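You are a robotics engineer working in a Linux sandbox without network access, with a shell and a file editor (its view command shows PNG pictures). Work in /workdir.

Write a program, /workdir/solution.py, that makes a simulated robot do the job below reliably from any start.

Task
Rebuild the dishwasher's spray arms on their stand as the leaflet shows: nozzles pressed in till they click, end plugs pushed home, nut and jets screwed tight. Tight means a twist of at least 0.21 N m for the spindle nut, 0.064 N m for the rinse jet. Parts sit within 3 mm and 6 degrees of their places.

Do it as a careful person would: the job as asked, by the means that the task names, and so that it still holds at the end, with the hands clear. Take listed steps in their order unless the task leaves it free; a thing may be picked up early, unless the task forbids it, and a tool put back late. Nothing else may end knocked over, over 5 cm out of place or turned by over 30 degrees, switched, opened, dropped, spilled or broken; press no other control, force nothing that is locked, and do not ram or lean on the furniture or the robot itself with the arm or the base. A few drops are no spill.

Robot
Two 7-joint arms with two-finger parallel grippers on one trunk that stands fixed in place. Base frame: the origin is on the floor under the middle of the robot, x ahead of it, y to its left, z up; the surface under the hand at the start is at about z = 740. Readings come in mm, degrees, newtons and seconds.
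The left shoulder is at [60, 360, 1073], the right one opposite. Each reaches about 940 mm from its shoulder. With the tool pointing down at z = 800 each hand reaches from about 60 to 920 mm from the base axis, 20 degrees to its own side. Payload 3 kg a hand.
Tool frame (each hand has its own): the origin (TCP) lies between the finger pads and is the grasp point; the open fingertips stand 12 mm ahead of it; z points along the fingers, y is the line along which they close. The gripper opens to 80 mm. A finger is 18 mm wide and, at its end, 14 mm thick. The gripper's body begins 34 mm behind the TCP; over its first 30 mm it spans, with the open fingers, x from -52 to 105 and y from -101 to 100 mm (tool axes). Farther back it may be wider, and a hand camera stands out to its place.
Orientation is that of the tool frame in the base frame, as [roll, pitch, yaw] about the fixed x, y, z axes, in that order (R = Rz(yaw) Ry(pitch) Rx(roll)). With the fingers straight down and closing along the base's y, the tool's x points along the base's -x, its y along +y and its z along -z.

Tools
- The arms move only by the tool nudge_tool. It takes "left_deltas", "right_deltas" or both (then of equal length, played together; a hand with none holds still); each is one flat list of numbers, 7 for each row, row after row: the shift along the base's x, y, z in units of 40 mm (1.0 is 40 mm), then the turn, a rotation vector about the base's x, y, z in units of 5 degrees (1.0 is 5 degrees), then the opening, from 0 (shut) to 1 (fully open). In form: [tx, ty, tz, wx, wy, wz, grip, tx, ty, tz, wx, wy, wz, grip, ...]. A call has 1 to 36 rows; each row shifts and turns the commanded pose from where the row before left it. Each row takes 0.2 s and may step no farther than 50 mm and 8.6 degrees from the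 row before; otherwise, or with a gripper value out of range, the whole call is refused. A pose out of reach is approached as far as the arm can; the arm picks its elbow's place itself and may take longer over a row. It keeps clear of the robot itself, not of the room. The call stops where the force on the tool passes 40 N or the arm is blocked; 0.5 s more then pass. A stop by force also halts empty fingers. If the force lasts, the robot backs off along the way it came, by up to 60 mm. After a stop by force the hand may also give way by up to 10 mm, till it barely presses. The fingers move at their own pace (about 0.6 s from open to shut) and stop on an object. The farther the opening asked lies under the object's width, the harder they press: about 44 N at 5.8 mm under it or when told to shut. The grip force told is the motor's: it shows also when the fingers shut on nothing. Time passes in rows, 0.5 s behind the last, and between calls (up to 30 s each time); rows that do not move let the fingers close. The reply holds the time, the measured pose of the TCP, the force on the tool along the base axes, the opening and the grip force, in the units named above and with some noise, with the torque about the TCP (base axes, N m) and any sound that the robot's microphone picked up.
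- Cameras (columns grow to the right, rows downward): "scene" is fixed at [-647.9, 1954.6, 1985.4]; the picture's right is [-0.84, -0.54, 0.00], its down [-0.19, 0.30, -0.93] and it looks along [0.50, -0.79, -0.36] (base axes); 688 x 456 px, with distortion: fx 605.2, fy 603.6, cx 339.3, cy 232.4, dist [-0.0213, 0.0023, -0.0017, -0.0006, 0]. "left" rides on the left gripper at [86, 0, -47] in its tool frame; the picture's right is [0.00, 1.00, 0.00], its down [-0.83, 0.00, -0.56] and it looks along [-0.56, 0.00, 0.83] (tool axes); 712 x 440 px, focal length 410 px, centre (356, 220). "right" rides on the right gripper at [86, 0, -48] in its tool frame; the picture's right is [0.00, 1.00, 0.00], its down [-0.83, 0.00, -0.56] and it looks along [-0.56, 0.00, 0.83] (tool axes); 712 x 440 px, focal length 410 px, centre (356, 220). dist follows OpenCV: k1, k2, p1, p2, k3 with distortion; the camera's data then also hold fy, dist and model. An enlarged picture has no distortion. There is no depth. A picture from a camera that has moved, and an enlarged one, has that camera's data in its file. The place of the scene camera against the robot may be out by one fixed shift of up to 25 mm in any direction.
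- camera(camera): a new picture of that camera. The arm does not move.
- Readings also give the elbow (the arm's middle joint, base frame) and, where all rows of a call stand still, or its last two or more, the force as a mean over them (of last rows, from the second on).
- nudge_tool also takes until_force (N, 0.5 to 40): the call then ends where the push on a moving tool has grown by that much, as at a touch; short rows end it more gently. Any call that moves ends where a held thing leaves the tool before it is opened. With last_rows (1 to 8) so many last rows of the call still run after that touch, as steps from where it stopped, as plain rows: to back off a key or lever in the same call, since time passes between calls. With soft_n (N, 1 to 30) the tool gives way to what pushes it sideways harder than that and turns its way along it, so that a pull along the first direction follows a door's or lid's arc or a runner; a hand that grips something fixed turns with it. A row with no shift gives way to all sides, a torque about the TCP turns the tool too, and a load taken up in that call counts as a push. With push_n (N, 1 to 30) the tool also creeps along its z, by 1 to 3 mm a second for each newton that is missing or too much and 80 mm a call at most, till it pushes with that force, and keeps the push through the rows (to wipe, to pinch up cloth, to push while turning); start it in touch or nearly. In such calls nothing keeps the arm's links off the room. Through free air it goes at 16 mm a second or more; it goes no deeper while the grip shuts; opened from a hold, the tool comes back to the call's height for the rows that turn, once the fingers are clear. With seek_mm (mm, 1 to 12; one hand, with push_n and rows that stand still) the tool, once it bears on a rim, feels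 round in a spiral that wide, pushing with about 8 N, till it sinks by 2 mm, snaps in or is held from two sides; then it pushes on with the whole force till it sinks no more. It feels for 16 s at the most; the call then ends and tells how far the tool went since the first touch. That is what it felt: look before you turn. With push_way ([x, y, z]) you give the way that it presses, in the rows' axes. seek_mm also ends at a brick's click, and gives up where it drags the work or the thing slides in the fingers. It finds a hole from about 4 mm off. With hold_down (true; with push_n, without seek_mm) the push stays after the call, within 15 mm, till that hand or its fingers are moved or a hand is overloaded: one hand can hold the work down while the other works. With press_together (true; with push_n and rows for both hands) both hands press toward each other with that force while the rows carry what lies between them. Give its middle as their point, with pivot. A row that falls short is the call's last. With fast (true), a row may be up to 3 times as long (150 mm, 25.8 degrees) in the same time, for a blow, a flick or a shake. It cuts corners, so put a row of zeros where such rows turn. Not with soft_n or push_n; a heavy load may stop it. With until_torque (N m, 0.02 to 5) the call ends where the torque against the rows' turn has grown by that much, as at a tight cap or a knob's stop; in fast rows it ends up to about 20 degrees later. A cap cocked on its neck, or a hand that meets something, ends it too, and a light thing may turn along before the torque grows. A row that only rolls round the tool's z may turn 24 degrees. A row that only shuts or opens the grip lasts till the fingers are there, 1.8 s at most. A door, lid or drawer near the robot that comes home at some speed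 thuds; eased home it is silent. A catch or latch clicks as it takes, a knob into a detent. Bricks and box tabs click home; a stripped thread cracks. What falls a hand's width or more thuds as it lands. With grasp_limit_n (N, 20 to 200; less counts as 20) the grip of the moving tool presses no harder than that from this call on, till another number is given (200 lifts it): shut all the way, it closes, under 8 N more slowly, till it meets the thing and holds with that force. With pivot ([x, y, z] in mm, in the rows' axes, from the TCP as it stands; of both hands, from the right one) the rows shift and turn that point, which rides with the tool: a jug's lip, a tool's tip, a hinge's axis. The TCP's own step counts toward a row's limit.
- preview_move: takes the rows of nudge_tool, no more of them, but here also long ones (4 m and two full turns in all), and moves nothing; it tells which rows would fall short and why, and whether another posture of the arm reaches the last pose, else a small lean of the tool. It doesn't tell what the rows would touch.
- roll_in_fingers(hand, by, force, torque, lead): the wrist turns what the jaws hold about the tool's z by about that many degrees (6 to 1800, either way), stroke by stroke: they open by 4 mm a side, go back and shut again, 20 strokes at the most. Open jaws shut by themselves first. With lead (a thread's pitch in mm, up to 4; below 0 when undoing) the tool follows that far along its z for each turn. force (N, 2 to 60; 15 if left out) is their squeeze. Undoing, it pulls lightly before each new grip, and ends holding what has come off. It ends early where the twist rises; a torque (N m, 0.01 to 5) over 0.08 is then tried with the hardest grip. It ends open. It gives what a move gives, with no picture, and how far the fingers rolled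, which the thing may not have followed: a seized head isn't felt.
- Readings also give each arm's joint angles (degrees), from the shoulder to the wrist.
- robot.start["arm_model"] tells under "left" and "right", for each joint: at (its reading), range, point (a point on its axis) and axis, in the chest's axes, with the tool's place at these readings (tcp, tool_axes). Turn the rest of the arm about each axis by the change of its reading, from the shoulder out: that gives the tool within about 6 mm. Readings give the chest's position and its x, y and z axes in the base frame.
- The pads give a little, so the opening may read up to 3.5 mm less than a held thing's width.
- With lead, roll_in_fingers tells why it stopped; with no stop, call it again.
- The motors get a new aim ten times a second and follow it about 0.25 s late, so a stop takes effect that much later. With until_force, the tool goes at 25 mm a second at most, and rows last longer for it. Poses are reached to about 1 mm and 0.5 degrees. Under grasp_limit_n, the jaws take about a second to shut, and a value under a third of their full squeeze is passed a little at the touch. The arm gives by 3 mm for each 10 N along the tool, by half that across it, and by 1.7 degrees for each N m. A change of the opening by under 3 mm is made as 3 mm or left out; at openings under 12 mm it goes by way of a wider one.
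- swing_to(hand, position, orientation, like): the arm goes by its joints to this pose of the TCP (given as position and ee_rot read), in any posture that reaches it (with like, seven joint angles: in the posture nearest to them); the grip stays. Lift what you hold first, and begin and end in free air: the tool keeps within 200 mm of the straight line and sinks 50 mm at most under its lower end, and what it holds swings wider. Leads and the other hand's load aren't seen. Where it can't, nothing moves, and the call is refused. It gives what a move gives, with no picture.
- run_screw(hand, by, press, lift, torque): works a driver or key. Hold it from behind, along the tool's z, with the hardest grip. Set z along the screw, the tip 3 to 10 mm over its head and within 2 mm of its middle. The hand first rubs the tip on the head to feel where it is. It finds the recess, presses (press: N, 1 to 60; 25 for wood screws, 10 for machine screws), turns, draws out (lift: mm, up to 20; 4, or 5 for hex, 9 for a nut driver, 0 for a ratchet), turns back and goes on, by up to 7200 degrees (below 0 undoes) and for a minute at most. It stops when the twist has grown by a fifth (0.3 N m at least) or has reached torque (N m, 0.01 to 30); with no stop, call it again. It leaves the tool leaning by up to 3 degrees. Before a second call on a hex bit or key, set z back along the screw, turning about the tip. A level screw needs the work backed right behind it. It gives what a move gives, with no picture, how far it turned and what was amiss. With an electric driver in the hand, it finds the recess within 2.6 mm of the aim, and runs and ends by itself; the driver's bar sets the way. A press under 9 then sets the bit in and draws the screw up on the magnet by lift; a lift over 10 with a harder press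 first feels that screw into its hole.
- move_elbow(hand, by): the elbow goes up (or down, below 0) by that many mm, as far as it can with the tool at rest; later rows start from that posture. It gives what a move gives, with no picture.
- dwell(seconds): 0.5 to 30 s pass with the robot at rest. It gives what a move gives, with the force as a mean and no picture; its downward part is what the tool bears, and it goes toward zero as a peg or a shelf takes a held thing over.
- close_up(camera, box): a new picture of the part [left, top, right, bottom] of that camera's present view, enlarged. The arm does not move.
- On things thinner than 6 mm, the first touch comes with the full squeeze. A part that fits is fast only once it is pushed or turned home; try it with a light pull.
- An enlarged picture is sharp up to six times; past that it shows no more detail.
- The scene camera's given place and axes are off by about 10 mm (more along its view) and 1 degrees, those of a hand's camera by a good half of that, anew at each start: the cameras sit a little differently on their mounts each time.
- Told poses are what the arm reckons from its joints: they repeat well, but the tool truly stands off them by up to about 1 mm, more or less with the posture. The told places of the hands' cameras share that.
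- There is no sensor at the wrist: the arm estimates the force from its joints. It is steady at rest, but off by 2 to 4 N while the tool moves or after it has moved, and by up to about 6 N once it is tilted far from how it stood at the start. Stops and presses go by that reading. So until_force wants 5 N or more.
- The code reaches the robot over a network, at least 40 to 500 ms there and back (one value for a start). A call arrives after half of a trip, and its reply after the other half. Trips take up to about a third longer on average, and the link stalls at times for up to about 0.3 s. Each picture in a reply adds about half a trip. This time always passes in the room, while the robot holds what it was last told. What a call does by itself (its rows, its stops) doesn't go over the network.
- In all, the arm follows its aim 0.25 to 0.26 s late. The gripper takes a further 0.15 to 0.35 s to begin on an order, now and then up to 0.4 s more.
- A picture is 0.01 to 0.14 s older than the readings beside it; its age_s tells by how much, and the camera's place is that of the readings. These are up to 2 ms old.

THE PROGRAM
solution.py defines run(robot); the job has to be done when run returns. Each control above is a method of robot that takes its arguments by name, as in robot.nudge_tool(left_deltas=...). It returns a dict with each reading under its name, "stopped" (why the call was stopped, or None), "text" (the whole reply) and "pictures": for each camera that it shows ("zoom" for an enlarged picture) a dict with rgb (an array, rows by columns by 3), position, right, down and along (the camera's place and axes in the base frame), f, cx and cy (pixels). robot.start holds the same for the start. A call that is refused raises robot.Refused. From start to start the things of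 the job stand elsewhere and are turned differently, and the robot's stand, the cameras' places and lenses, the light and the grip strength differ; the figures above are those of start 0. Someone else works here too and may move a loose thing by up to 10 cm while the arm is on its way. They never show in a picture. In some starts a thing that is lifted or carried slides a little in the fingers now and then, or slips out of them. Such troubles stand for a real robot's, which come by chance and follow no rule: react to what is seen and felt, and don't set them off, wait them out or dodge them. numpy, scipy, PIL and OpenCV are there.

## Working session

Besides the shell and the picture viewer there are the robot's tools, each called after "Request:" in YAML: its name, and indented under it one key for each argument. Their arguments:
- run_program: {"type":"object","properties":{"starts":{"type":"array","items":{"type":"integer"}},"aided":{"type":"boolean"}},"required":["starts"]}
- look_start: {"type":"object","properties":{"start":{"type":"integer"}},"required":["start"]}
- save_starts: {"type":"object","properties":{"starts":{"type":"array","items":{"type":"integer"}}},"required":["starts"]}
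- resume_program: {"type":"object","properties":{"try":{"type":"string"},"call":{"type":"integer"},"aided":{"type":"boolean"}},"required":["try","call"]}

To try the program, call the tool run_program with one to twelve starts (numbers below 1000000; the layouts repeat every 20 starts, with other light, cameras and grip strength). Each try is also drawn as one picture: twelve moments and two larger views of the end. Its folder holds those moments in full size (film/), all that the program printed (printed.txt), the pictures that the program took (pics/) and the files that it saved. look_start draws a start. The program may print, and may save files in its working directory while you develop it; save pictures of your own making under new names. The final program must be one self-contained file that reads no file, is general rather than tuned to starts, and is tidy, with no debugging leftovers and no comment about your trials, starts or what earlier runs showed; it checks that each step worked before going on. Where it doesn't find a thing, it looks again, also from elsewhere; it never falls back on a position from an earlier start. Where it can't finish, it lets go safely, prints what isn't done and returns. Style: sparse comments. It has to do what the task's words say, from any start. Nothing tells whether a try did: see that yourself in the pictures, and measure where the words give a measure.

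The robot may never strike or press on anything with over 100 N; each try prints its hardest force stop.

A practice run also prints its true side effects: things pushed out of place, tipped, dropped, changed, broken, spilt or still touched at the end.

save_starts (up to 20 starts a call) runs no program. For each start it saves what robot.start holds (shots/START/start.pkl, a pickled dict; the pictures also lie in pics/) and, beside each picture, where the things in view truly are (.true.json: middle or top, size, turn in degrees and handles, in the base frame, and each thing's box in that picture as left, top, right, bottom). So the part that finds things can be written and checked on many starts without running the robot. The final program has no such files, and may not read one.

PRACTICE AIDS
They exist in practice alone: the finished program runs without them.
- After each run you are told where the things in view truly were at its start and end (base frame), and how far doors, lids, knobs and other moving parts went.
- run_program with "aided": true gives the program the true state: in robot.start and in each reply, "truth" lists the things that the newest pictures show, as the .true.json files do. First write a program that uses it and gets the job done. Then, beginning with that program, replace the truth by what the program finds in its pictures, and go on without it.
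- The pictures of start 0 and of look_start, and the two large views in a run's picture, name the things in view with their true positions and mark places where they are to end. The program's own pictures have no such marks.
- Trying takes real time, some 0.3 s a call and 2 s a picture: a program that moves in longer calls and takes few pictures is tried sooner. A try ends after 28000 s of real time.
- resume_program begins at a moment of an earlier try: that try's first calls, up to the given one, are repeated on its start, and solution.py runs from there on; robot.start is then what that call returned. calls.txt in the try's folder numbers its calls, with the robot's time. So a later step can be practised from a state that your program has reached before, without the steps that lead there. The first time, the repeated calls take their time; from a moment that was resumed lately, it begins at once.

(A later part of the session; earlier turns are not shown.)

View /tmp/m.png

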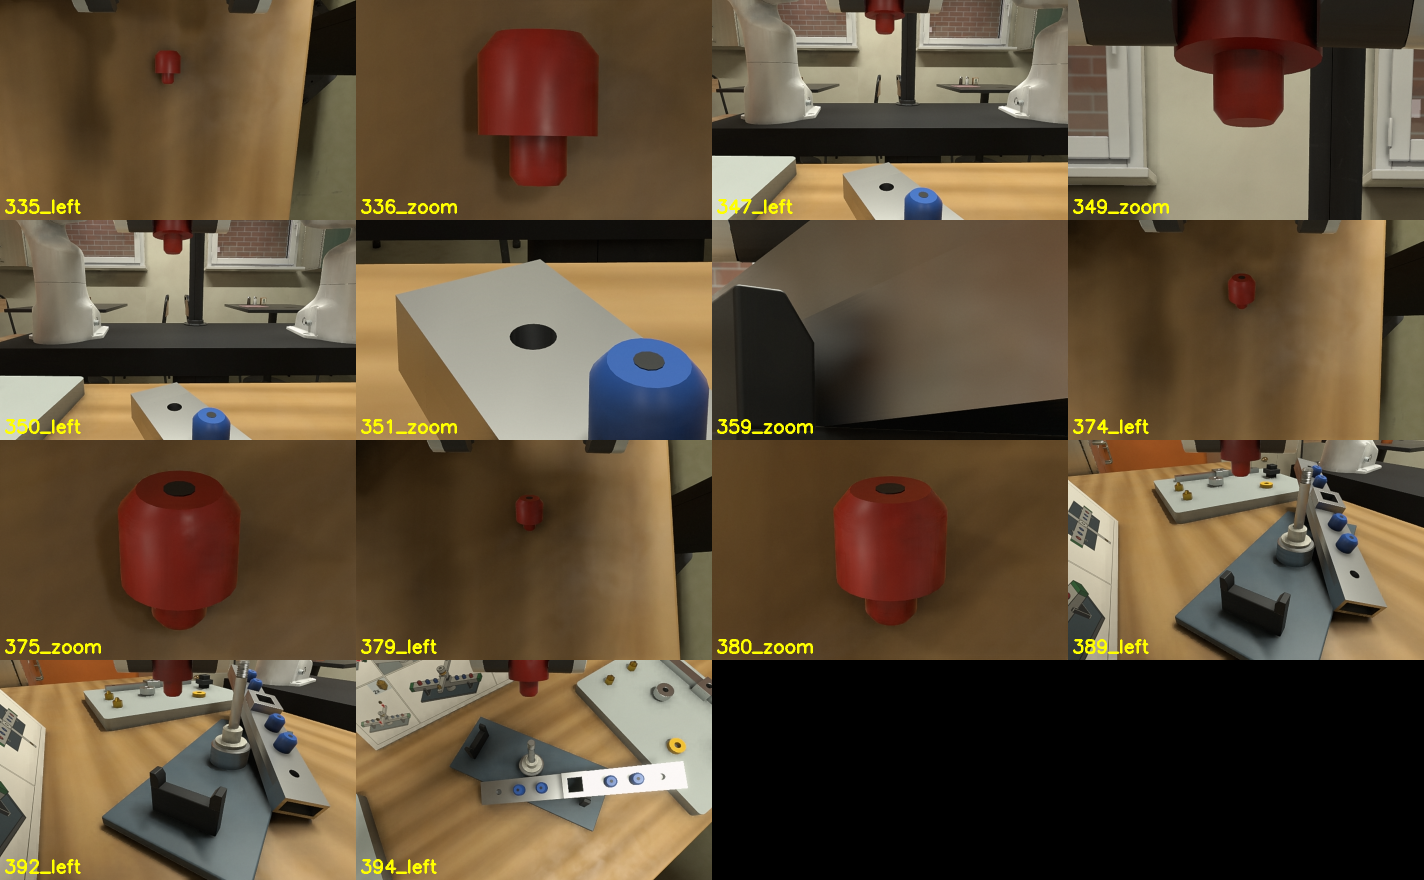

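```bash
cd /workdir && sed -n 1,135p src/b_parts.py; sed -n 250,289p src/h_job.py; awk '$1>=335 && $1<=366' runs/047_start111/calls.txt | tr '\n' ';'; cat runs/047_start111/pics/359_zoom.json;  cat runs/047_start111/pics/350_left.json
```

```text
# ---------------------------------------------------------------- the things (mm)

TABLE = 740.0
BOARD_TOP = 20.0
PLATE_TOP = 10.0
BOSS_TOP = 30.0
WASH_TOP = 52.0
SPINDLE_TOP = 107.0
WASH_HOLES = {'blue': (-82, -48, 48, 82), 'red': (-116, 116)}
WASH_END = 145.0
RINSE_HOLES = (-92, 92)
MOUNT = Pose((85.8, 0, -47.5), ry(-34.23) @ rz(90))


def rectangle(x, y, z):
    return [(x / 2, y / 2, z), (-x / 2, y / 2, z), (-x / 2, -y / 2, z), (x / 2, -y / 2, z)]


def stand_shape():
    s = Shape().box((260, 110, PLATE_TOP), 0, fillet=1.5, edges='t')
    s.lathe([(19.75, PLATE_TOP), (19.75, BOSS_TOP - 1), (19.2, BOSS_TOP - 0.4)], faint=[2])
    s.lathe([(4.9, BOSS_TOP), (4.9, SPINDLE_TOP - 0.9), (4.2, SPINDLE_TOP - 0.2)], faint=[0, 1])
    for x in (-100, 100):
        s.box((9.8, 51.8, 23.5), PLATE_TOP, (x, 0), 0.6, 's')
        for k in (-1, 1):
            s.box((9.8, 4.6, 11.5), 33.5, (x, k * 23.6), 0.6, 't')
            s.line((x + k * 4.3, -17, 32.9), (x + k * 4.3, 17, 32.9), k * EX, EZ, 0.6)
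    return s


def wash_shape():
    s = Shape().box((2 * WASH_END, 36, 18), 0).box((36, 36, 10), 18, edges='ts').loop(rectangle(20.6, 20.6, 28))
    for x in WASH_HOLES['blue'] + WASH_HOLES['red']:
        s.ring(4.5, 18, (x, 0))
    for x in (-WASH_END, WASH_END):
        s.loop([(x, 15, 15), (x, -15, 15), (x, -15, 3), (x, 15, 3)])
    return s


def rinse_shape():
    s = Shape().box((220, 18, 12), 0).box((31.8, 31.8, 16), 0).ring(5.7, 16)
    for x in RINSE_HOLES:
        s.ring(4, 12, (x, 0))
    return s


def coupling_shape():
    s = Shape().box((19.7, 19.7, 10), 0, fillet=1, edges='sb').box((32, 32, 10), 10, fillet=1, edges='tb')
    return s.box((19.7, 19.7, 10), 20, fillet=1, edges='ts').ring(5.6, 0).ring(5.6, 30)


def leaflet_shape():
    """A tent card; its printed face looks along -x."""
    s = Shape()
    face = [vec(-96.5, -210, 0), vec(-96.5, 210, 0), vec(0, 210, 265), vec(0, -210, 265)]
    slopes = unit([(-265, 0, 96.5), (265, 0, 96.5)])
    rim = [a + (b - a) * t for a, b in zip(face, face[1:] + face[:1]) for t in np.linspace(0, 1, 20)]
    s._solid(np.r_[slopes, [EY, -EY, -EZ]], [slopes[0, 2] * 265] * 2 + [210, 210, 0], rim)
    return s.loop(face).line(face[0], face[1]).line(face[0], face[1])


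def finger_shape(width):
    s = Shape()
    for k in (-1, 1):
        y = k * width / 2
        s.box((17.5, 14, 17.5), -5.5, (0, y + k * 7), edges='')
        s.box((20, 17, 28.5), -34, (0, y + k * 16.5), edges='')
        s.line((8.75, y + k * 9, -3), (8.75, y + k * 9, 8))
        s.line((8.75, y + k * 13.8, -2), (8.75, y + k * 13.8, 8))
        s.line((8.75, y + k * 1.5, -5.5), (8.75, y + k * 7, -5.5))
        s.line((5.25, y + k * 1.5, 8.5), (5.25, y + k * 11, 8.5), EX, EZ, 3.5)
    return s


def skin(size, at, step):
    """Points on a block's faces."""
    points = np.stack(np.meshgrid(*[np.linspace(-s / 2, s / 2, 2 + int(s / step)) for s in size]), -1).reshape(-1, 3)
    return points[(np.abs(points) > vec(*size) / 2 - 0.01).any(1)] + at


def finger_points(width):
    rim = [(0, 12), (3, 12), (5.5, 12), (7.9, 11), (9, 8.5), (9, 5), (9, 1), (9, -5), (9.5, -12), (10, -20), (10.5, -28)]
    return np.array([(i * x, j * (width / 2 + y), z) for x, z in rim for i in (-1, 1) for j in (-1, 1)
                     for y in np.linspace(0, min(26, 18.5 - 0.375 * z), 5)])


def hand_points():
    wrist = [rz(a) @ vec(r, 0, z) for a in range(0, 360, 12) for r, z in
             ((48, -104), (60, -115), (70, -125), (70, -145), (70, -170), (70, -210), (70, -290))]
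    return np.vstack([skin((37, 202, 26), (0, 0, -47), 7), skin((50, 204, 36), (0, 0, -86), 13),
                      skin((22, 32, 36), (-41, 0, -63), 7), skin((20, 26, 36), (86, 0, -65), 7),
                      skin((12, 26, 24), (102, 0, -69), 7), skin((30, 12, 22), (64, 0, -80), 7),
                      skin((26, 12, 14), (36, 0, -85), 7), wrist])


STAND, BOARD, LEAFLET, HAND = stand_shape(), Shape().box((310, 220, 20), 0), leaflet_shape(), hand_points()
LEAFLET_FOOT = Shape().box((40, 420, 0.1), 0, (-76.5, 0), edges='').line((-96.5, -210, 0), (-96.5, 210, 0))
WASH_ARM, RINSE_ARM, COUPLING = wash_shape(), rinse_shape(), coupling_shape()
BUSH = Shape().lathe([(16, 0), (16, 3.9)]).lathe([(9.6, 3.9), (9.6, 16.5), (8.1, 18)]).ring(5.5, 0).ring(5.5, 18)
RING = Shape().lathe([(14, 0.2), (14, 7.6)]).ring(5.6, 0).ring(5.6, 7.8)
NUT = Shape().lathe([(11, 0), (11, 4)], faint=[1]).lathe([(15.7, 4), (15.7, 15.7)]).ring(5.3, 0).ring(5.3, 15.7)
NOZZLE = Shape().lathe([(2.8, -7), (4.2, -5.5), (4.2, 0)], faint=[1, 2]).lathe([(8.5, 0), (8.5, 11.1), (6, 14)]).ring(2.2, 14.2)
JET = Shape().lathe([(2.8, -6), (3.7, -5), (3.7, 0)], faint=[1, 2]).hexagon(14.7, 0, 11).lathe([(5, 11), (3, 16)])
PLUG = Shape().box((18, 36, 14), 0, fillet=1.6).box((11.4, 29.4, 17.2), 12.8, fillet=1.2, edges='ts')

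# The pitch of each thread, the twist that it is tightened with, and the least that will do.
THREADS = {NUT: (1.5, 0.27, 0.225), JET: (1.0, 0.11, 0.08)}

# Colours as log red/green, log blue/green and log brightness: their means, then their spreads.
WOOD = vec(0.275, -0.495, 4.85)
COLOURS = {name: (vec(*c[:3]), vec(*c[3:])) for name, c in dict(
    board=(0.0, -0.11, 5.0, 0.08, 0.1, 0.6), slate=(-0.08, -0.02, 4.4, 0.08, 0.09, 0.7),
    steel=(0.08, -0.14, 4.8, 0.13, 0.16, 0.9), white=(0.05, -0.15, 5.35, 0.12, 0.16, 0.45),
    paper=(0.08, -0.2, 5.1, 0.12, 0.14, 0.5), black=(0.05, -0.11, 3.9, 0.14, 0.16, 0.55),
    yellow=(0.3, -1.2, 4.5, 0.16, 0.35, 0.7), brass=(0.3, -1.05, 4.1, 0.15, 0.25, 0.55),
    green=(-0.54, -0.5, 4.1, 0.28, 0.25, 0.9), blue=(-0.4, 0.45, 4.4, 0.28, 0.28, 0.9),
    red=(1.1, -0.22, 4.2, 0.42, 0.25, 0.9)).items()}


class Grip:
    """Where the pads may take a part: the closing axis, the width, and the patch (middle, half sizes) between them."""

    def __init__(self, axis, width, middle, half, cost=0.0):
        self.frame = Pose(middle, {'x': rz(90), 'y': np.eye(3), 'z': rx(90)}[axis] if isinstance(axis, str) else axis)
        self.width, self.half, self.cost = width, half, cost


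def rough_grip(shape, axes, spare=0):
    across = (shape.cloud - shape.middle) @ axes[:, 1]
    return Grip(axes, round(np.ptp(across)) + spare, shape.middle + axes[:, 1] * (across.min() + across.max()) / 2, (2.5, 2.5), 3.0)


def rough_grips(shape, slants, tilt=90):
    """Grips over the corners or ends of a lying part: good enough to get it out of a tight place."""
    return [rough_grip(shape, ry(90 - tilt) @ rx(slant)) for slant in slants]

        # The fingertips may meet the host before the part is home.
        spare = self.site.terrain().headroom(arm.pose.shifted(way * short())(finger_points(arm.width)), 0)
        arm.clicked = False
        for attempt in range(4):
            if shape is NOZZLE:
                advance(1, 8, 1.2)
                if short() < 8.5:
                    advance(-9, 24, 1.5)
                if arm.clicked or short() < 4.5 and (arm.load[0].host or self.entered(arm, seat)):
                    return True
                if short() < 4.5:
                    arm.back_off(EZ * 15)
                    raise Trouble(f'the {seat.kind.name} missed its hole')
            elif shape is PLUG:
                if advance(1, 6, 1.2) and 5 < short() < 14:
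                    advance(1, 10, 1.0)
                touched = short() < 5 and advance(-10, 11, 1.0)
                if short() < 14:
                    return short() < 3.5 and (touched or short() > -8.5)
            elif shape in THREADS:
                touched = advance(-3, 6, 1.0)
                if shape is NUT or short() < 4.6:
                    return touched or short() > -1.5
            else:
                if short() < seat.lead - 5 or not advance(seat.lead - 6, 7, 1.2):
                    if short() < 16 or not advance(14, 7, 3):
                        advance(-5, 7, 1.5)
                if short() < 3.2 - min(spare, 0):
                    return short() > -4
            arm.ease()
            if attempt and shape in (COUPLING, RINSE_ARM) and short() < 12:
                part = arm.pose @ arm.load[1]
                arm.move(Pose(part.p + 2 * EZ, rz(3.0 * attempt * (-1) ** attempt) @ part.R) @ arm.load[1].inv())
            arm.feel(way)
            if norm(np.cross((arm.pose @ arm.load[1]).p - seat.pose.p, way)) > 5.5:
                break
        return False

    def insert(self, thing, plan):
335 653.9 s nudge_tool;336 654.1 s camera;337 654.6 s close_up;338 656.7 s nudge_tool;339 658.7 s nudge_tool;340 660.0 s nudge_tool;341 661.4 s nudge_tool;342 663.0 s nudge_tool;343 664.4 s nudge_tool;344 669.1 s nudge_tool;345 669.3 s camera;346 671.3 s nudge_tool;347 671.6 s close_up;348 672.0 s camera;349 677.1 s nudge_tool;350 677.4 s camera;351 683.4 s nudge_tool;352 683.7 s camera;353 685.6 s nudge_tool;354 685.9 s close_up;355 686.3 s camera;356 691.5 s nudge_tool;357 691.8 s camera;358 697.8 s nudge_tool;359 698.1 s camera;360 700.0 s nudge_tool;361 700.3 s close_up;362 700.7 s camera;363 705.9 s nudge_tool;364 706.2 s camera;365 708.8 s nudge_tool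;366 713.5 s nudge_tool;{"position": [576.2, -84.9, 780.3], "right": [-0.0189, -0.9998, -0.0018], "down": [-0.1869, 0.0017, 0.9824], "along": [-0.9822, 0.019, -0.1869], "f": 1397.6, "cx": 327.0, "cy": -310.4, "age_s": 0.037}{"position": [595.9, -85.4, 870.2], "right": [-0.0176, -0.9998, 0.0003], "down": [-0.1883, 0.0037, 0.9821], "along": [-0.982, 0.0173, -0.1884], "f": 409.8, "cx": 356.0, "cy": 220.0, "age_s": 0.026}
```

View /workdir/runs/047_start111/pics/359_zoom.png

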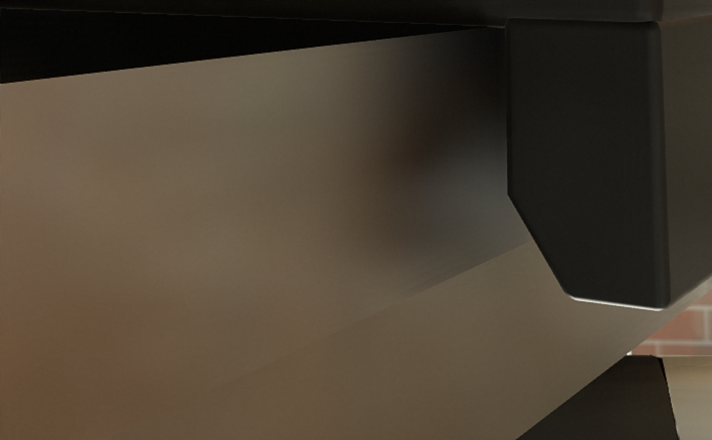

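```bash
cd /workdir && awk '$1>=285 && $1<=336' runs/047_start111/calls.txt | awk '{printf "%s:%s:%s ",$1,$2,substr($4,1,3)}'; echo; sed -n 85,225p src/d_arm.py
```

```text
285:555.3:nud 286:556.8:nud 287:558.4:nud 288:562.7:nud 289:568.3:nud 290:571.0:swi 291:571.4:pre 292:571.6:pre 293:579.3:nud 294:579.6:cam 295:580.1:clo 296:582.1:nud 297:583.4:nud 298:584.8:nud 299:586.1:nud 300:588.1:nud 301:589.5:nud 302:591.0:nud 303:592.4:nud 304:598.8:nud 305:599.0:cam 306:600.8:nud 307:601.0:clo 308:601.5:cam 309:602.1:clo 310:604.1:nud 311:605.7:nud 312:607.0:nud 313:608.4:nud 314:609.8:nud 315:612.3:nud 316:615.2:nud 317:615.5:clo 318:616.8:nud 319:617.9:nud 320:622.7:nud 321:628.8:nud 322:630.1:nud 323:632.2:nud 324:633.6:nud 325:635.4:nud 326:637.0:nud 327:642.8:nud 328:645.8:pre 329:646.1:pre 330:648.6:nud 331:648.9:cam 332:650.1:clo 333:651.9:pre 334:652.1:pre 335:653.9:nud 336:654.1:cam 
        apart = np.linalg.norm(goal_p[:, :2] - self.home.p[:2] * (1, -1), axis=1) > 340
        return q, np.where(apart & (np.linalg.norm(miss, axis=1) < 0.004), room, -99)

    def drawn_in(self, pose):
        """A high pose, brought nearer to the shoulder if the arm would be stretched."""
        out = pose(self.wrist) - self.pivots[0]
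        excess = norm(out[:2]) - np.sqrt(SPAN ** 2 - out[2] ** 2)
        return pose.shifted(-unit(out * (1, 1, 0)) * max(0, min(excess, 0.5 * (pose.p[2] - 900))))

    def glide(self, a, b, step=40.0):
        """Poses from a to b. The tool passes through upright, and turns the way round that the last joint allows."""
        (lean_a, yaw_a), (lean_b, yaw_b) = lean_and_yaw(a.R), lean_and_yaw(b.R)
        q = self.solve([a, b])[0]
        last = self.joints[6] if norm(a.gap(self.pose)[3:]) < 5 and norm(a.p[:2] - self.pose.p[:2]) < 60 else q[0, 6]
        needed = (q[1, 6] - last) * np.sign(self.axes[6, 2]) + self.bearing(b.p) - self.bearing(a.p)
        spin = needed + wrap(yaw_b - yaw_a - needed)
        middle = (lean_a + lean_b) / 2 * (norm(lean_a - lean_b) < 25)
        tilt = 2 * max(norm(lean_a - middle), norm(lean_b - middle))
        n = 2 * int(np.ceil(max(norm(b.p - a.p) / step, (abs(spin) + 0.6 * tilt) / 7.5, np.hypot(spin, tilt) / 7, 1) / 2))
        return [Pose(a.p + t * (b.p - a.p), turn(middle + abs(2 * t - 1) * ((lean_a, lean_b)[int(t > 0.5)] - middle)) @ stance(yaw_a + t * spin))
                for t in (np.arange(n) + 1) / n]

    def rows(self, poses):
        gaps = [a.gap(b) for a, b in zip([self.aim] + poses, poses)]
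        return [float(x) for g in gaps for x in (*g[:3] / 40, *g[3:] / 5, self.opening / 80)]

    def can(self, poses):
        reply = self.robot.preview_move(**{self.side + '_deltas': self.rows(poses)})
        return self.side + ' hand would fall short' not in reply

    def play(self, poses, **options):
        """Runs through the poses, one for each row. Gives the reason if it was stopped."""
        for k in range(0, len(poses), 36):
            part = poses[k:k + 36]
            stopped = self.note(self.robot.nudge_tool(**{self.side + '_deltas': self.rows(part)}, **options))['stopped']
            if not stopped and k + 36 < len(poses) and norm(part[-1].gap(self.pose)) > 10:
                stopped = 'out of reach'
            self.aim = self.pose if stopped else part[-1]
            if stopped:
                return stopped

    def fly(self, poses, settle=2):
        """A move through free air; the aim is kept in step with where the tool gets to."""
        stopped = self.play(poses + poses[-1:] * settle)
        gap = self.aim.gap(self.pose)
        astray = max(norm(gap[:3]) / 2, norm(gap[3:]))
        self.aim = self.aim.toward(self.pose, 1.0 if astray > 1 else 0.4)
        if stopped or astray > 5:
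            raise Trouble(f'the {self.side} arm did not get through ({stopped or "out of reach"})')

    def move(self, goal, step=30.0, within=np.inf):
        self.fly(straight(self.aim, goal, step))
        self.close_in(goal, within)

    def close_in(self, goal, within):
        for _ in range(3):
            gap = self.pose.gap(goal)
            if max(norm(gap[:3]), norm(gap[3:])) < within:
                break
            self.fly([self.aim.nudged(gap)])

    def press(self, shift, force, step):
        """Moves straight by that shift, or till a touch. Gives whether it touched."""
        return bool(self.play(straight(self.aim, self.aim.shifted(shift), step), until_force=force))

    def feel(self, way):
        """Feels round for the hole that the held part has missed."""
        self.play([self.aim] * 4, push_n=9, push_way=[float(x) for x in way], seek_mm=3)
        self.aim = self.pose
        self.back_off(-1.5 * way)

    def ease(self):
        """Stops pushing."""
        self.play([self.pose] * 2)

    def back_off(self, shift):
        self.play(straight(self.aim, self.pose.shifted(shift), 8))
        self.aim = self.pose

    def twist(self, by, torque, lead):
        """Turns the part between the fingers on its thread. Gives the twist that was reached, if one ended it."""
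        text = self.note(self.robot.roll_in_fingers(hand=self.side, by=by, force=15, torque=torque, lead=lead))['text']
        self.aim, self.opening = self.pose, self.width
        slipped = re.search(r'at about ([\d.]+) N m', text)
        return torque if 'rose to the torque' in text else float(slipped[1]) if slipped else 0.0

    @property
    def contorted(self):
        return np.abs(self.joints - self.solve([self.pose])[0][0])[:6].max() > 65 or self.joints[5] < 2

    def unwind(self):
        """Swings a high arm into its usual posture. Straight moves from its rest may end with the elbow on the wrong side."""
        goal = Pose((620, self.sign * 280, 1060), stance(0))
        usual = self.solve([goal])[0][0]
        try:
            self.note(self.robot.swing_to(hand=self.side, position=goal.p.tolist(), orientation=[180, 0, 180], like=usual.tolist()))
        except self.robot.Refused:
            log('REFUSED swing')
            self.lift_elbow()
        self.aim = self.pose

    def lift_elbow(self):
        self.note(self.robot.move_elbow(hand=self.side, by=300))
        self.aim = self.pose

    def set_jaws(self, opening, **options):
        self.opening = float(np.clip(opening, 0, 80))
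        self.play([self.aim] * 2, **options)

    def check_hold(self):
        if self.width < 6:
            raise Trouble(f'the {self.load[0].name} slipped out')

    def outline(self, load=None):
        """Points on the hand and on what it holds, in the tool's frame."""
        load = load or self.load
        return np.vstack([HAND[::3], finger_points(max(self.width, self.opening))] + ([load[1](load[0].shape.cloud)] if load else []))

    def blockers(self, tool):
        return [(finger_shape(self.width), tool)] + ([(self.load[0].shape, tool @ self.load[1])] if self.load else [])

    def would_see(self, tool, points, bodies):
        """The share of the points that the camera would show with the tool in that pose."""
        return Sight(tool @ self.mount, self.blockers(tool)).shows(points, bodies).mean()

    def look(self, points=None):
        """A picture from the hand's camera; with points, an enlarged one of them."""
        camera, box = self.pose @ self.mount, None
        if points is not None:
            q = camera.inv()(points)
            uv = np.clip(vec(356, 220) + 410 * q[:, :2] / np.maximum(q[:, 2:], 10), 0, (712, 440))
            half = vec(356, 220) * np.clip(np.max((np.ptp(uv, axis=0) + 12) / (712, 440)), 1 / 6, 1)
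            middle = np.clip((uv.min(0) + uv.max(0)) / 2, half, (712, 440) - half)
            box = [int(x) for x in (*middle - half, *middle + half)] if half[0] < 320 else None
        if box:
            picture = self.robot.close_up(camera=self.side, box=box)['pictures']['zoom']
        else:
            picture = self.robot.camera(camera=self.side)['pictures'][self.side]
        axes = Rotation.from_matrix(np.column_stack([picture[k] for k in ('right', 'down', 'along')])).as_matrix()
        tool = Pose(self.pose.p, axes @ MOUNT.R.T)
        return View(picture, tool, self.mount, self.blockers(tool), self.cast)
```

```bash
cd /workdir && cat src/f_plan.py
```

```text
# ---------------------------------------------------------------- choosing grasps

PAD = 3.25
GAP, TIGHT = 3.0, 1.5
PITCH_STEP, YAW_STEP, STEEPEST = 7.5, 15, 52.5


def on_axis(p, R):
    """Whether a grasp lets the wrist turn the part about its own axis."""
    return (np.abs(p[..., :2]).max(-1) < 0.5) & (R[..., 2, 2] < -0.999)


class Grasps:
    """Tool poses in a part's frame, with their widths and a cost for how poorly they hold."""

    def __init__(self, kind):
        p, R, width, cost = [], [], [], []
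        for grip in kind.grips:
            u, v = (a.ravel() for a in np.meshgrid(*[np.linspace(-h, h, 13 if h else 1) for h in grip.half]))
            for tilt, flip in itertools.product(np.arange(0, 360, PITCH_STEP), (0, 180)):
                axes = ry(tilt) @ rz(flip)
                for side, back in itertools.product((0, -2.5, 2.5, -5, 5), np.arange(0, 10.6, 1.3)):
                    patch = (np.c_[u, 0 * u, v] @ axes)[:, ::2] + (side, back)
                    patch = patch[(np.abs(patch).max(1) < 8.2) & (np.abs(patch).sum(1) < 14)]
                    extent = norm(np.ptp(patch, axis=0)) if len(patch) else 0
                    if extent >= min(5.0, 1.6 * max(grip.half)):
                        tool = grip.frame @ Pose(axes @ vec(-side, 0, -back - PAD), axes)
                        p.append(tool.p), R.append(tool.R), width.append(grip.width)
                        cost.append(0.2 * max(0, 13 - extent) + 0.05 * norm(patch.mean(0)) + 0.03 * abs(side)
                                    + 0.02 * norm(grip.frame.p - kind.shape.middle) + grip.cost)
        self.p, self.R, self.width, self.cost = map(np.array, (p, R, width, cost))
        self.turns = np.array(kind.turns)
        if kind.shape in THREADS:
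            self.cost += 5 * ~on_axis(self.p, self.R)

    def from_above(self, pose):
        """For each turn of the part and each grasp, whether the jaws close level and point down."""
        up = pose.R[2] @ self.turns
        return (np.abs(up @ self.R[:, :, 1].T) < 0.125) & (up @ self.R[:, :, 2].T < -np.cos(np.radians(STEEPEST + 1)))


class Plan:
    """Which arm takes a thing how, and where the thing goes with that grasp."""

    def __init__(self, cost, arm=None, grasp=None, width=None, start=None, goal=None):
        self.cost, self.arm, self.grasp, self.width = cost, arm, grasp, width
        self.start, self.goal, self.gap = start, goal, GAP
        self.seat = self.lands = None


def yaw_and_pitch(R):
    yaw = np.arctan2(-R[..., 0, 1], R[..., 1, 1])
    return np.degrees(yaw), np.degrees(np.arctan2(-R[..., 0, 2] * np.cos(yaw) - R[..., 1, 2] * np.sin(yaw), -R[..., 2, 2]))


def placed(points, p, R):
    return np.einsum('nij,kj->nki', R.astype(np.float32), points.astype(np.float32), optimize=True) + p[:, None].astype(np.float32)


class Planner:
    def __init__(self, arms, site):
        self.arms, self.site, self.tables, self.sets, self.failures = arms, site, {}, {}, []

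    def grasps(self, kind):
        if kind not in self.sets:
            self.sets[kind] = Grasps(kind)
        return self.sets[kind]

    def strain(self, arm, point, R):
        """A cost for each of the tool axes R at a point: how near the arm comes to its limits, and how it has fared there."""
        key = arm.side, *np.round(point / 12)
        pitches = np.arange(-STEEPEST, STEEPEST + 1, PITCH_STEP)
        if key not in self.tables:
            stances = [stance(y, p) for y in range(0, 360, YAW_STEP) for p in pitches]
            room = arm.solve([Pose(point - 8 * S[:, 2] + 6 * EZ, S) for S in stances])[1].reshape(-1, len(pitches))
            self.tables[key] = np.where(room < 4, np.inf, 0.08 * np.maximum(0, 22 - room) + 0.002 * np.maximum(0, 60 - room))
        yaw, pitch = yaw_and_pitch(R)
        cost = self.tables[key][np.round(yaw / YAW_STEP).astype(int) % (360 // YAW_STEP),
                                np.clip(np.round((pitch + STEEPEST) / PITCH_STEP).astype(int), 0, len(pitches) - 1)]
        for which, where, (bad_yaw, bad_pitch), penalty in self.failures:
            if which is arm and norm(where - point) < 15:
                off = np.maximum(np.abs(wrap(yaw - bad_yaw)) / YAW_STEP, np.abs(pitch - bad_pitch) / PITCH_STEP)
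                cost = cost + np.where(off < 0.6, penalty, 0) + 1.5 * (off < 1.6)
        return cost

    def shun(self, arm, point, R, cost):
        """Notes a stance that didn't work, so that another is tried next."""
        self.failures.append((arm, point, yaw_and_pitch(R), cost))

    @staticmethod
    def crowding(terrain, p, R, width, gaps):
        """A cost for how near the hand comes to things, infinite where it would touch."""
        cost = np.zeros(len(p))
        tests = [(None, gap, int(gap != TIGHT), 1.0, np.inf) for gap in gaps] + [(HAND[::9], 0, 3, 2.0, np.inf), (HAND, 0, 3, 2.0, np.inf)]
        tests += [(None, gaps[-1], 2, 2.0, 0.5), (HAND, 0, 6, 5.0, 1.0), (HAND[::2], 0, 11, 9.0, 0.5)]
        for points, gap, margin, above, penalty in tests:
            for w in np.unique(width):
                cloud, todo = finger_points(w + 2 * gap) if points is None else points, (width == w) & (cost < np.inf)
                for k in np.array_split(np.flatnonzero(todo), 1 + todo.sum() * len(cloud) // 1000000):
                    cost[k[terrain.headroom(placed(cloud, p[k], R[k]), margin) < above]] += penalty
        return cost

    def options(self, kind, poses, terrain, gaps, allowed=True, staying=False):
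        """For each arm and grasp, the least cost of holding a thing in all the poses, and in which of its turns."""
        g = self.grasps(kind)
        turns, upright = g.turns, g.from_above(poses[0])
        s, k = np.nonzero(upright & allowed)
        R, point = poses[0].R @ turns[s] @ g.R[k], poses[0](kind.shape.middle)
        reach = {}
        for arm in self.arms:
            strain = np.max([self.strain(arm, pose(kind.shape.middle), R) for pose in poses], 0)
            away = np.abs(wrap(yaw_and_pitch(R)[0] - yaw_and_pitch(arm.pose.R)[0]))
            reach[arm] = strain + (0.004 if staying else 0.001) * away + 0.001 * max(0, -arm.sign * point[1])
        cost = np.where(np.min(list(reach.values()), 0) < np.inf, (yaw_and_pitch(R)[1] / 35) ** 2, np.inf)
        for pose in poses:
            ok = cost < np.inf
            p = pose(np.einsum('nij,nj->ni', turns[s[ok]], g.p[k[ok]]))
            cost[ok] += self.crowding(terrain, p, R[ok], g.width[k[ok]], gaps)
        best = {}
        for arm in self.arms:
            table = np.full(upright.shape, np.inf)
            table[s, k] = cost + reach[arm]
            best[arm] = table.min(0), table.argmin(0)
        return best

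    def pair(self, thing, picks, places, goal):
        g, plans = self.grasps(thing.kind), []
        for arm in self.arms:
            cost = g.cost + picks[arm][0] + places[arm][0]
            k = cost.argmin()
            start, end = (Pose(R=thing.kind.turns[o[arm][1][k]]) for o in (picks, places))
            plans.append(Plan(cost[k], arm, Pose(g.p[k], g.R[k]), g.width[k], thing.pose @ start, goal @ end))
        return min(plans, key=lambda plan: plan.cost)

    def room(self, thing, seat):
        """How many grasps on a part leave the hand room to finish it at its seat."""
        g = self.grasps(thing.kind)
        useful = on_axis(g.p, g.R) if thing.shape in THREADS else True
        ends = self.options(thing.kind, seat.stations(), self.site.terrain(but=thing), [0, GAP], useful)
        return sum(int(np.sum(cost + g.cost < 10)) for cost, _ in ends.values())

    def takes(self, thing):
        """How many grasps can be taken on a part where it lies."""
        picks = self.options(thing.kind, [thing.pose], self.site.terrain(), [TIGHT])
        return sum(int(np.sum(cost < 10)) for cost, _ in picks.values())

    def poke(self, arm, point):
        """The best upright pose with the shut fingertips just over a point."""
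        R = np.array([stance(yaw) for yaw in range(0, 360, YAW_STEP)])
        p = np.tile(point + 14.5 * EZ, (len(R), 1))
        away = np.abs(wrap(yaw_and_pitch(R)[0] - yaw_and_pitch(arm.pose.R)[0]))
        crowding = self.crowding(self.site.terrain(), p, R, np.zeros(len(R)), [0])
        k = np.argmin(self.strain(arm, point, R) + 0.004 * away + np.minimum(crowding, 20))
        return Pose(p[k], R[k])

    def spots(self, terrain, thing, count):
        """Free level places, the roomiest first. The bench is only known to go as far as the large things on it."""
        corner = vec(300, -520)
        xy = np.moveaxis(np.mgrid[corner[0]:780:5, corner[1]:520:5], 0, -1)
        large = np.vstack([pose(shape.cloud)[:, :2] for shape, pose in self.site.bodies() if shape in (BOARD, STAND)])
        bench = np.zeros(xy.shape[:2], np.uint8)
        cv2.fillConvexPoly(bench, cv2.convexHull(np.round((large - corner)[:, ::-1] / 5).astype(np.int32)), 1)
        height, score = terrain.height(xy, 3), np.zeros(xy.shape[:2])
        for floor in FLOORS[:2]:
            level = cv2.distanceTransform(bench & terrain.level_with(xy, floor), cv2.DIST_L2, 3) * 5
            free = cv2.distanceTransform((height < floor + 1.5).astype(np.uint8), cv2.DIST_L2, 3) * 5
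            score += (level > min(thing.shape.radius, 50) + 14) * (200 + np.minimum(free, 110) + np.minimum(level, 45))
        score -= 0.1 * np.linalg.norm(xy - thing.middle[:2], axis=-1) + 0.1 * np.abs(xy[..., 1])
        found = []
        while len(found) < count and score.max() > 0:
            i, j = np.unravel_index(score.argmax(), score.shape)
            found.append(vec(*xy[i, j], height[i, j]))
            cv2.circle(score, (int(j), int(i)), 22, 0, -1)
        return found

    @staticmethod
    def berths(kind, laid, spots, terrain):
        """The spots, each turned in all the ways that leave room for a thing laid so."""
        period = 360 / kind.order if abs(laid.R[2, 2]) > 0.99 else 360
        frames = [Pose(spot, rz(yaw)) for spot in spots for yaw in np.arange(0, period, 30)]
        return [frame for frame in frames if terrain.headroom((frame @ laid)(kind.shape.cloud), 10) > -1]

    def plan(self, thing, seats):
        """The best way to bring a thing to one of the seats, or else to lay it down so that there is one."""
        kind, clear = thing.kind, self.site.terrain(but=thing)
        sunk = -clear.headroom(thing.pose(thing.shape.cloud), 0)
        if 0 < sunk < 2 and not thing.host:
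            thing.place(thing.pose.shifted(sunk * EZ))
        full = self.site.terrain()
        for gap in (GAP, TIGHT):
            picks = self.options(kind, [thing.pose], full, [gap], staying=True)
            takes = np.min([cost for cost, _ in picks.values()], 0) < np.inf
            plans = []
            for seat, lenient in itertools.product(seats, (False, True) if kind.shape in (NOZZLE, PLUG) else (False,)):
                places = self.options(kind, seat.stations(lenient), clear, [0, GAP], takes & (self.grasps(kind).cost < PINCH))
                plan = self.pair(thing, picks, places, seat.pose)
                plan.seat, plan.cost = seat, plan.cost + 1.5 * lenient
                plans.append(plan)
            best = min(plans, key=lambda plan: plan.cost)
            if best.cost > 12 and takes.any() and not thing.host:
                best = min(best, self.relay(thing, seats, picks, clear), key=lambda plan: plan.cost)
            if best.cost == np.inf and gap == TIGHT and thing.askew:
                best = self.rescue(thing, full, clear)
            if best.cost < np.inf:
                roomy = full.headroom((best.start @ best.grasp)(finger_points(best.width + 14)), 2) > 1
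                best.gap = 7.0 if roomy else gap
                return best
        raise Trouble(f'found no way to take the {thing.name}')

    def least(self, kind, tries, terrain, gaps):
        """For each arm and grasp, the least cost of holding a thing in one of the lists of poses."""
        options = [self.options(kind, poses, terrain, gaps) for poses in tries]
        return {arm: np.min([o[arm][0] for o in options], 0) for arm in self.arms}

    def relay(self, thing, seats, picks, clear):
        kind, plans = thing.kind, []
        g, spots, as_it_is = self.grasps(kind), self.spots(clear, thing, 4), kind.resting(thing.pose.R)
        seated = self.least(kind, [seat.stations() for seat in seats[:2]], clear, [0, GAP])
        # A fallen part for the spindle may have to be laid down twice: to get at it, and then to stand it up.
        stood = {laid: self.least(kind, [[Pose(spot, rz(yaw)) @ laid] for spot in spots[:2] for yaw in range(0, 360, 60)], clear, [GAP])
                 for laid, rest in kind.lays if spots and seats[0].on_spindle and thing.pose.R[2, 2] < 0.9 < rest.R[2, 2]}
        for laid, rest in kind.lays + [(as_it_is, as_it_is)]:
            further = list(stood.values()) * bool(rest.R[2, 2] < 0.9)
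            ends = {arm: (np.min([seated[arm]] + [20 + s[arm] for s in further], 0), np.zeros(len(g.cost), int)) for arm in self.arms}
            fits = np.min([cost for cost, _ in ends.values()], 0) < np.inf
            if not fits.any() or any(plan.cost < (60 if laid is as_it_is else 22 * bool(further)) for plan in plans):
                break
            down = stood.get(laid) or dict.fromkeys(self.arms, np.where(g.from_above(laid).any(0), 0, np.inf))
            costs = g.cost + np.min([picks[arm][0] + down[arm] for arm in self.arms], 0)
            takes = costs <= min(np.sort(costs)[120], 99)
            tipped = abs(rest.R[2, 2] - thing.pose.R[2, 2]) > 0.3
            for there in self.berths(kind, laid, spots, clear) if takes.any() else ():
                # The last resort is to get the thing to a roomier place, and to plan anew from there.
                detour = 70 + 0.05 * abs(there.p[0] - 520) if norm(there.p - thing.middle) > 60 else np.inf
                first = self.pair(thing, picks, self.options(kind, [there @ laid], clear, [GAP], takes), there @ laid)
                if first.cost < np.inf:
                    then = self.pair(thing, self.options(kind, [there @ rest], clear, [GAP], fits), ends, Pose())
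                    first.cost += 2 + min(then.cost, 60 if tipped else detour)
                    first.lands = there @ rest
                    plans.append(first)
        return min(plans, key=lambda plan: plan.cost, default=Plan(np.inf))

    def rescue(self, thing, full, clear):
        """A plan to bring a thing that lies askew onto level ground, taken any way that the jaws fit round it."""
        shape, R, plans = thing.shape, thing.pose.R, []
        grips = [rough_grip(shape, R.T @ rz(thing.pose.yaw + yaw), 2) for yaw in range(0, 180, 15)]
        kind = Kind(thing.name, shape, thing.kind.colour, 1, grips=[grip for grip in grips if grip.width < 60])
        laid, stand_in = kind.resting(rx(heading((R[2, 2], R[2, 1]))) if shape.radius > 50 else R), Thing(kind)
        stand_in.place(thing.pose)
        picks = self.options(kind, [thing.pose], full, [TIGHT], staying=True)
        takes = np.min([cost for cost, _ in picks.values()], 0) < np.inf
        for there in self.berths(kind, laid, self.spots(clear, thing, 2), clear) if takes.any() else ():
            plans.append(self.pair(stand_in, picks, self.options(kind, [there @ laid], clear, [GAP], takes), there @ laid))
            plans[-1].lands = there @ laid
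        return min(plans, key=lambda plan: plan.cost, default=Plan(np.inf))


HOME = 2.2


class Seat:
    """Where a part belongs on its host, and how far before that it meets its hole or shaft."""

    def __init__(self, kind, host, at, lead, R=None):
        self.kind, self.host, self.at, self.lead = KINDS[kind], host, Pose(at, R), lead
        self.on_spindle = norm(self.at.p[:2]) < 1
        self.part, self.done, self.slack = None, False, HOME

    @property
    def pose(self):
        pose = self.host.pose @ self.at
        if self.on_spindle:
            pose.p[:2] = (self.host.host or self.host).pose.p[:2]
        return pose

    @property
    def way(self):
        return self.pose.R[:, 2] if self.kind.shape is PLUG else -EZ

    @property
    def mouth(self):
        """The hole, or the spindle's top."""
        if self.on_spindle:
            return self.pose.p + self.lead * EZ
        return self.pose.p + self.way * 14 * (self.kind.shape is PLUG)

    @property
    def lean(self):
        return angle(self.part.pose.R[:, 2], self.pose.R[:, 2])

    def short(self, pose):
        """How far a part in that pose still has to go."""
        return float((self.pose.p - pose.p) @ self.way)

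    def drooping(self, short):
        """How a plug hangs in its hole when it is that far short of home."""
        sag = np.cross(self.way, EZ) * 52 / (14.5 - short)
        return self.pose.shifted(-self.way * short - 0.3 * EZ).turned(turn(sag), self.mouth - 6 * EZ)

    def stations(self, lenient=True):
        """The poses in which the hand has to have room. A nozzle can be let go short of its seat, and pressed after."""
        befores = {PLUG: (2.5 * lenient - 1.5, self.lead + 3), NOZZLE: (3 * lenient,)}.get(self.kind.shape, (0,))
        return [self.pose.shifted(-self.way * before) for before in befores]
```

```bash
cd /workdir && cat > solution.py <<'E'
import numpy as np, re
def show(r, tag):
    t = [(x['name'], [round(v,1) for v in x.get('middle', x.get('top'))], x.get('turn'), x.get('tilt')) for x in r.get('truth', []) if 'wash arm' in x['name'] or 'red' in x['name'] and x.get('middle',[0,0])[1] < 0] if isinstance(r.get('truth'), list) else r.get('truth')
    print(tag, r['left_position'], r['left_ee_rot'], r['left_wrist_force'], r['left_width'], r['stopped'], re.findall(r'[^\n]*(?:click|sound)[^\n]*', r['text']), t)
def run(robot):
    show(robot.start, 'start')
    r = robot.camera(camera='left'); show(r, 'cam')
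    robot.close_up(camera='left', box=[256, 280, 456, 404])
    for k in range(14):
        r = robot.nudge_tool(left_deltas=[-0.15*1.5/40*(k>3), 0, -1.5/40, 0, 0, 0, 0] + [0]*14); show(r, k)
        if k in (1, 3, 5, 7, 9, 11, 13):
            show(robot.camera(camera='left'), '   cam')
            robot.camera(camera='scene')
E
cat runs/046_start201/log.txt | grep -n "advance" | head -3; ls runs | sed 's/_start.*//' | sort | uniq -c | tail -12
```

```text
80:[68 147s] advance 71 7 False 70.1 [2.  0.1 1.8] False
82:[69 151s] advance 14 7 False 13.4 [ 2.2 -0.7  2.3] False
84:[70 154s] advance -5 7 True -0.0 [ 1.6 -0.6  1.9] False
      1 034
     12 035
      1 036
     12 038
     12 039
      1 040
     12 041
     12 042
      1 044
     12 045
     12 046
     12 047
```

Request:
resume_program:
  try: "047_start111"
  call: 314
  aided: true

```text
start 111: the program crashed; ended at 610 s after 0 calls; force stops 0; side effects: arm nozzle5 is still touched; picture: runs/048_start111/film.png
truly, at the start (base frame, mm): spray arm stand middle [577.0, -27.0, 793.0], turned 29.0 degrees; bearing bush middle [392.0, -244.0, 769.0], turned -92.0 degrees; steel wash arm middle [577.0, 423.0, 774.0], turned -7.0 degrees; square coupling middle [395.0, -312.0, 775.0], turned -92.0 degrees; steel rinse arm middle [503.0, -381.0, 768.0], turned -92.0 degrees; thrust ring middle [457.0, -247.0, 764.0], turned -92.0 degrees; arm end plug middle [623.0, 302.0, 775.0], turned -100.0 degrees; arm end plug middle [691.0, 294.0, 775.0], turned -100.0 degrees; spindle nut middle [545.0, -310.0, 768.0], turned -92.0 degrees; blue wash nozzle middle [460.0, 366.0, 763.0], turned -97.0 degrees; blue wash nozzle middle [543.0, 173.0, 748.0], turned -166.0 degrees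; blue wash nozzle middle [391.0, 351.0, 748.0], turned -166.0 degrees; blue wash nozzle middle [562.0, 294.0, 763.0], turned -97.0 degrees; red wash nozzle middle [452.0, 307.0, 763.0], turned -97.0 degrees; red wash nozzle middle [395.0, 252.0, 748.0], turned -89.0 degrees; rinse jet middle [627.0, -252.0, 765.0], turned -92.0 degrees
truly, at the end (base frame, mm): spray arm stand middle [577.0, -27.0, 793.0], turned 29.0 degrees; steel wash arm middle [577.0, -27.0, 788.0], turned 29.0 degrees; square coupling middle [395.0, -312.0, 775.0], turned -92.0 degrees; steel rinse arm middle [503.0, -381.0, 768.0], turned -92.0 degrees; thrust ring middle [457.0, -247.0, 764.0], turned -92.0 degrees; arm end plug middle [623.0, 302.0, 775.0], turned 134.0 degrees; arm end plug middle [691.0, 294.0, 775.0], turned 134.0 degrees; spindle nut middle [545.0, -310.0, 768.0], turned -92.0 degrees; blue wash nozzle middle [534.0, -50.0, 795.0], turned -156.0 degrees; red wash nozzle middle [452.0, 307.0, 763.0], turned -97.0 degrees; red wash nozzle middle [475.0, -83.0, 805.0], turned -24.0 degrees; rinse jet middle [627.0, -252.0, 765.0], turned -92.0 degrees; rinse jet middle [625.0, -312.0, 765.0], turned -92.0 degrees; grey draining board middle [505.0, -303.0, 750.0], turned -92.0 degrees; spray arm leaflet middle [853.0, -43.0, 873.0], turned -94.0 degrees; grey nozzle board middle [568.0, 348.0, 750.0], turned -97.0 degrees
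Traceback (most recent call last):
  File "solution.py", line 6, in run
    show(robot.start, 'start')
    ~~~~^^^^^^^^^^^^^^^^^^^^^^
  File "solution.py", line 3, in show
    t = [(x['name'], [round(v,1) for v in x.get('middle', x.get('top'))], x.get('turn'), x.get('tilt')) for x in r.get('truth', []) if 'wash arm' in x['name'] or 'red' in x['name'] and x.get('middle',[0,0])[1] < 0] if isinstance(r.get('truth'), list) else r.get('truth')
                                          ~~~~~^^^^^^^^^^^^^^^^^^^^^^^^
TypeError: 'NoneType' object is not iterable
```

```bash
cd /workdir && grep -n -A14 "def truth" dev/*.py | head -40
```

```text
dev/hooks.py:47:def truth(*names):
dev/hooks.py-48-    log('TRUTH', [(t['name'], t['centre'], t['yaw'], t['tilt']) for t in STATE['truth'] or [] if any(n in t['name'] for n in names)])
dev/hooks.py-49-RESUME = None
dev/hooks.py-50-def begin(robot):
dev/hooks.py-51-    spy = Spy(robot)
dev/hooks.py-52-    if RESUME: spy.start = RESUME['start']
dev/hooks.py-53-    job = Job(spy)
dev/hooks.py-54-    if RESUME:
dev/hooks.py-55-        restore(job, RESUME)
dev/hooks.py-56-        for a in job.arms: a.note(robot.start)
dev/hooks.py-57-    return job
```

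```bash
cd /workdir && cat > solution.py <<'E'
import numpy as np, re
def show(r, tag):
    t = [(x['name'][:9], x['centre'], x['yaw'], x['tilt']) for x in r.get('truth') or [] if 'wash arm' in x['name'] or 'red' in x['name'] and x['centre'][1] < 0]
    print(tag, r['left_position'], r['left_ee_rot'], r['left_wrist_force'], r['left_width'], r['stopped'], re.findall(r'click', r['text']), t)
def run(robot):
    show(robot.start, 'start')
    r = robot.camera(camera='left'); show(r, 'cam')
    robot.close_up(camera='left', box=[256, 280, 456, 404])
    for k in range(13):
        r = robot.nudge_tool(left_deltas=[-0.15*1.5/40*(k>5), 0, -1.5/40, 0, 0, 0, 0] + [0]*14)
        show(robot.camera(camera='left') | {'text': r['text']}, k)
E
```

```text
(no output)
```

Request:
resume_program:
  try: "047_start111"
  call: 314
  aided: true

```text
start 111: the program crashed; ended at 610 s after 1 calls; force stops 0; side effects: arm nozzle5 is still touched; picture: runs/049_start111/film.png
truly, at the start (base frame, mm): spray arm stand middle [577.0, -27.0, 793.0], turned 29.0 degrees; bearing bush middle [392.0, -244.0, 769.0], turned -92.0 degrees; steel wash arm middle [577.0, 423.0, 774.0], turned -7.0 degrees; square coupling middle [395.0, -312.0, 775.0], turned -92.0 degrees; steel rinse arm middle [503.0, -381.0, 768.0], turned -92.0 degrees; thrust ring middle [457.0, -247.0, 764.0], turned -92.0 degrees; arm end plug middle [623.0, 302.0, 775.0], turned -100.0 degrees; arm end plug middle [691.0, 294.0, 775.0], turned -100.0 degrees; spindle nut middle [545.0, -310.0, 768.0], turned -92.0 degrees; blue wash nozzle middle [460.0, 366.0, 763.0], turned -97.0 degrees; blue wash nozzle middle [543.0, 173.0, 748.0], turned -166.0 degrees; blue wash nozzle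 middle [391.0, 351.0, 748.0], turned -166.0 degrees; blue wash nozzle middle [562.0, 294.0, 763.0], turned -97.0 degrees; red wash nozzle middle [452.0, 307.0, 763.0], turned -97.0 degrees; red wash nozzle middle [395.0, 252.0, 748.0], turned -89.0 degrees; rinse jet middle [627.0, -252.0, 765.0], turned -92.0 degrees
truly, at the end (base frame, mm): spray arm stand middle [577.0, -27.0, 793.0], turned 29.0 degrees; steel wash arm middle [577.0, -27.0, 788.0], turned 29.0 degrees; square coupling middle [395.0, -312.0, 775.0], turned -92.0 degrees; steel rinse arm middle [503.0, -381.0, 768.0], turned -92.0 degrees; thrust ring middle [457.0, -247.0, 764.0], turned -92.0 degrees; arm end plug middle [623.0, 302.0, 775.0], turned 134.0 degrees; arm end plug middle [691.0, 294.0, 775.0], turned 134.0 degrees; spindle nut middle [545.0, -310.0, 768.0], turned -92.0 degrees; blue wash nozzle middle [505.0, -67.0, 795.0], turned 76.0 degrees; blue wash nozzle middle [534.0, -50.0, 795.0], turned -156.0 degrees; red wash nozzle middle [452.0, 307.0, 763.0], turned -97.0 degrees; red wash nozzle middle [475.0, -83.0, 805.0], turned -24.0 degrees; rinse jet middle [627.0, -252.0, 765.0], turned -92.0 degrees; rinse jet middle [625.0, -312.0, 765.0], turned -92.0 degrees; grey draining board middle [505.0, -303.0, 750.0], turned -92.0 degrees; spray arm leaflet middle [853.0, -43.0, 873.0], turned -94.0 degrees
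start [482.2, -83.0, 814.7] [-179.8, 45.0, -1.0] [-1.3, -1.5, 0.7] 15.4 None [] [('steel was', [577.0, -27.0, 788.0], 29.0, 0), ('red wash ', [475.0, -83.0, 805.0], -24.0, 0)]
Traceback (most recent call last):
  File "solution.py", line 7, in run
    r = robot.camera(camera='left'); show(r, 'cam')
                                     ~~~~^^^^^^^^^^
  File "solution.py", line 4, in show
    print(tag, r['left_position'], r['left_ee_rot'], r['left_wrist_force'], r['left_width'], r['stopped'], re.findall(r'click', r['text']), t)
               ~^^^^^^^^^^^^^^^^^
KeyError: 'left_position'
```

```bash
cd /workdir && cat > solution.py <<'E'
import numpy as np, re
def show(r, c, tag):
    t = [(x['name'][:9], x['centre'], x['yaw'], x['tilt']) for x in c.get('truth') or [] if 'wash arm' in x['name'] or 'red' in x['name'] and x['centre'][1] < 0]
    print(tag, r['left_position'], r['left_ee_rot'], r['left_wrist_force'], r['left_width'], r['stopped'], re.findall(r'click', r['text']), t)
def run(robot):
    for k in range(13):
        r = robot.nudge_tool(left_deltas=[-0.15*1.5/40*(k>5), 0, -1.5/40, 0, 0, 0, 0] + [0]*14)
        show(r, robot.camera(camera='left'), k)
E
```

```text
(no output)
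```

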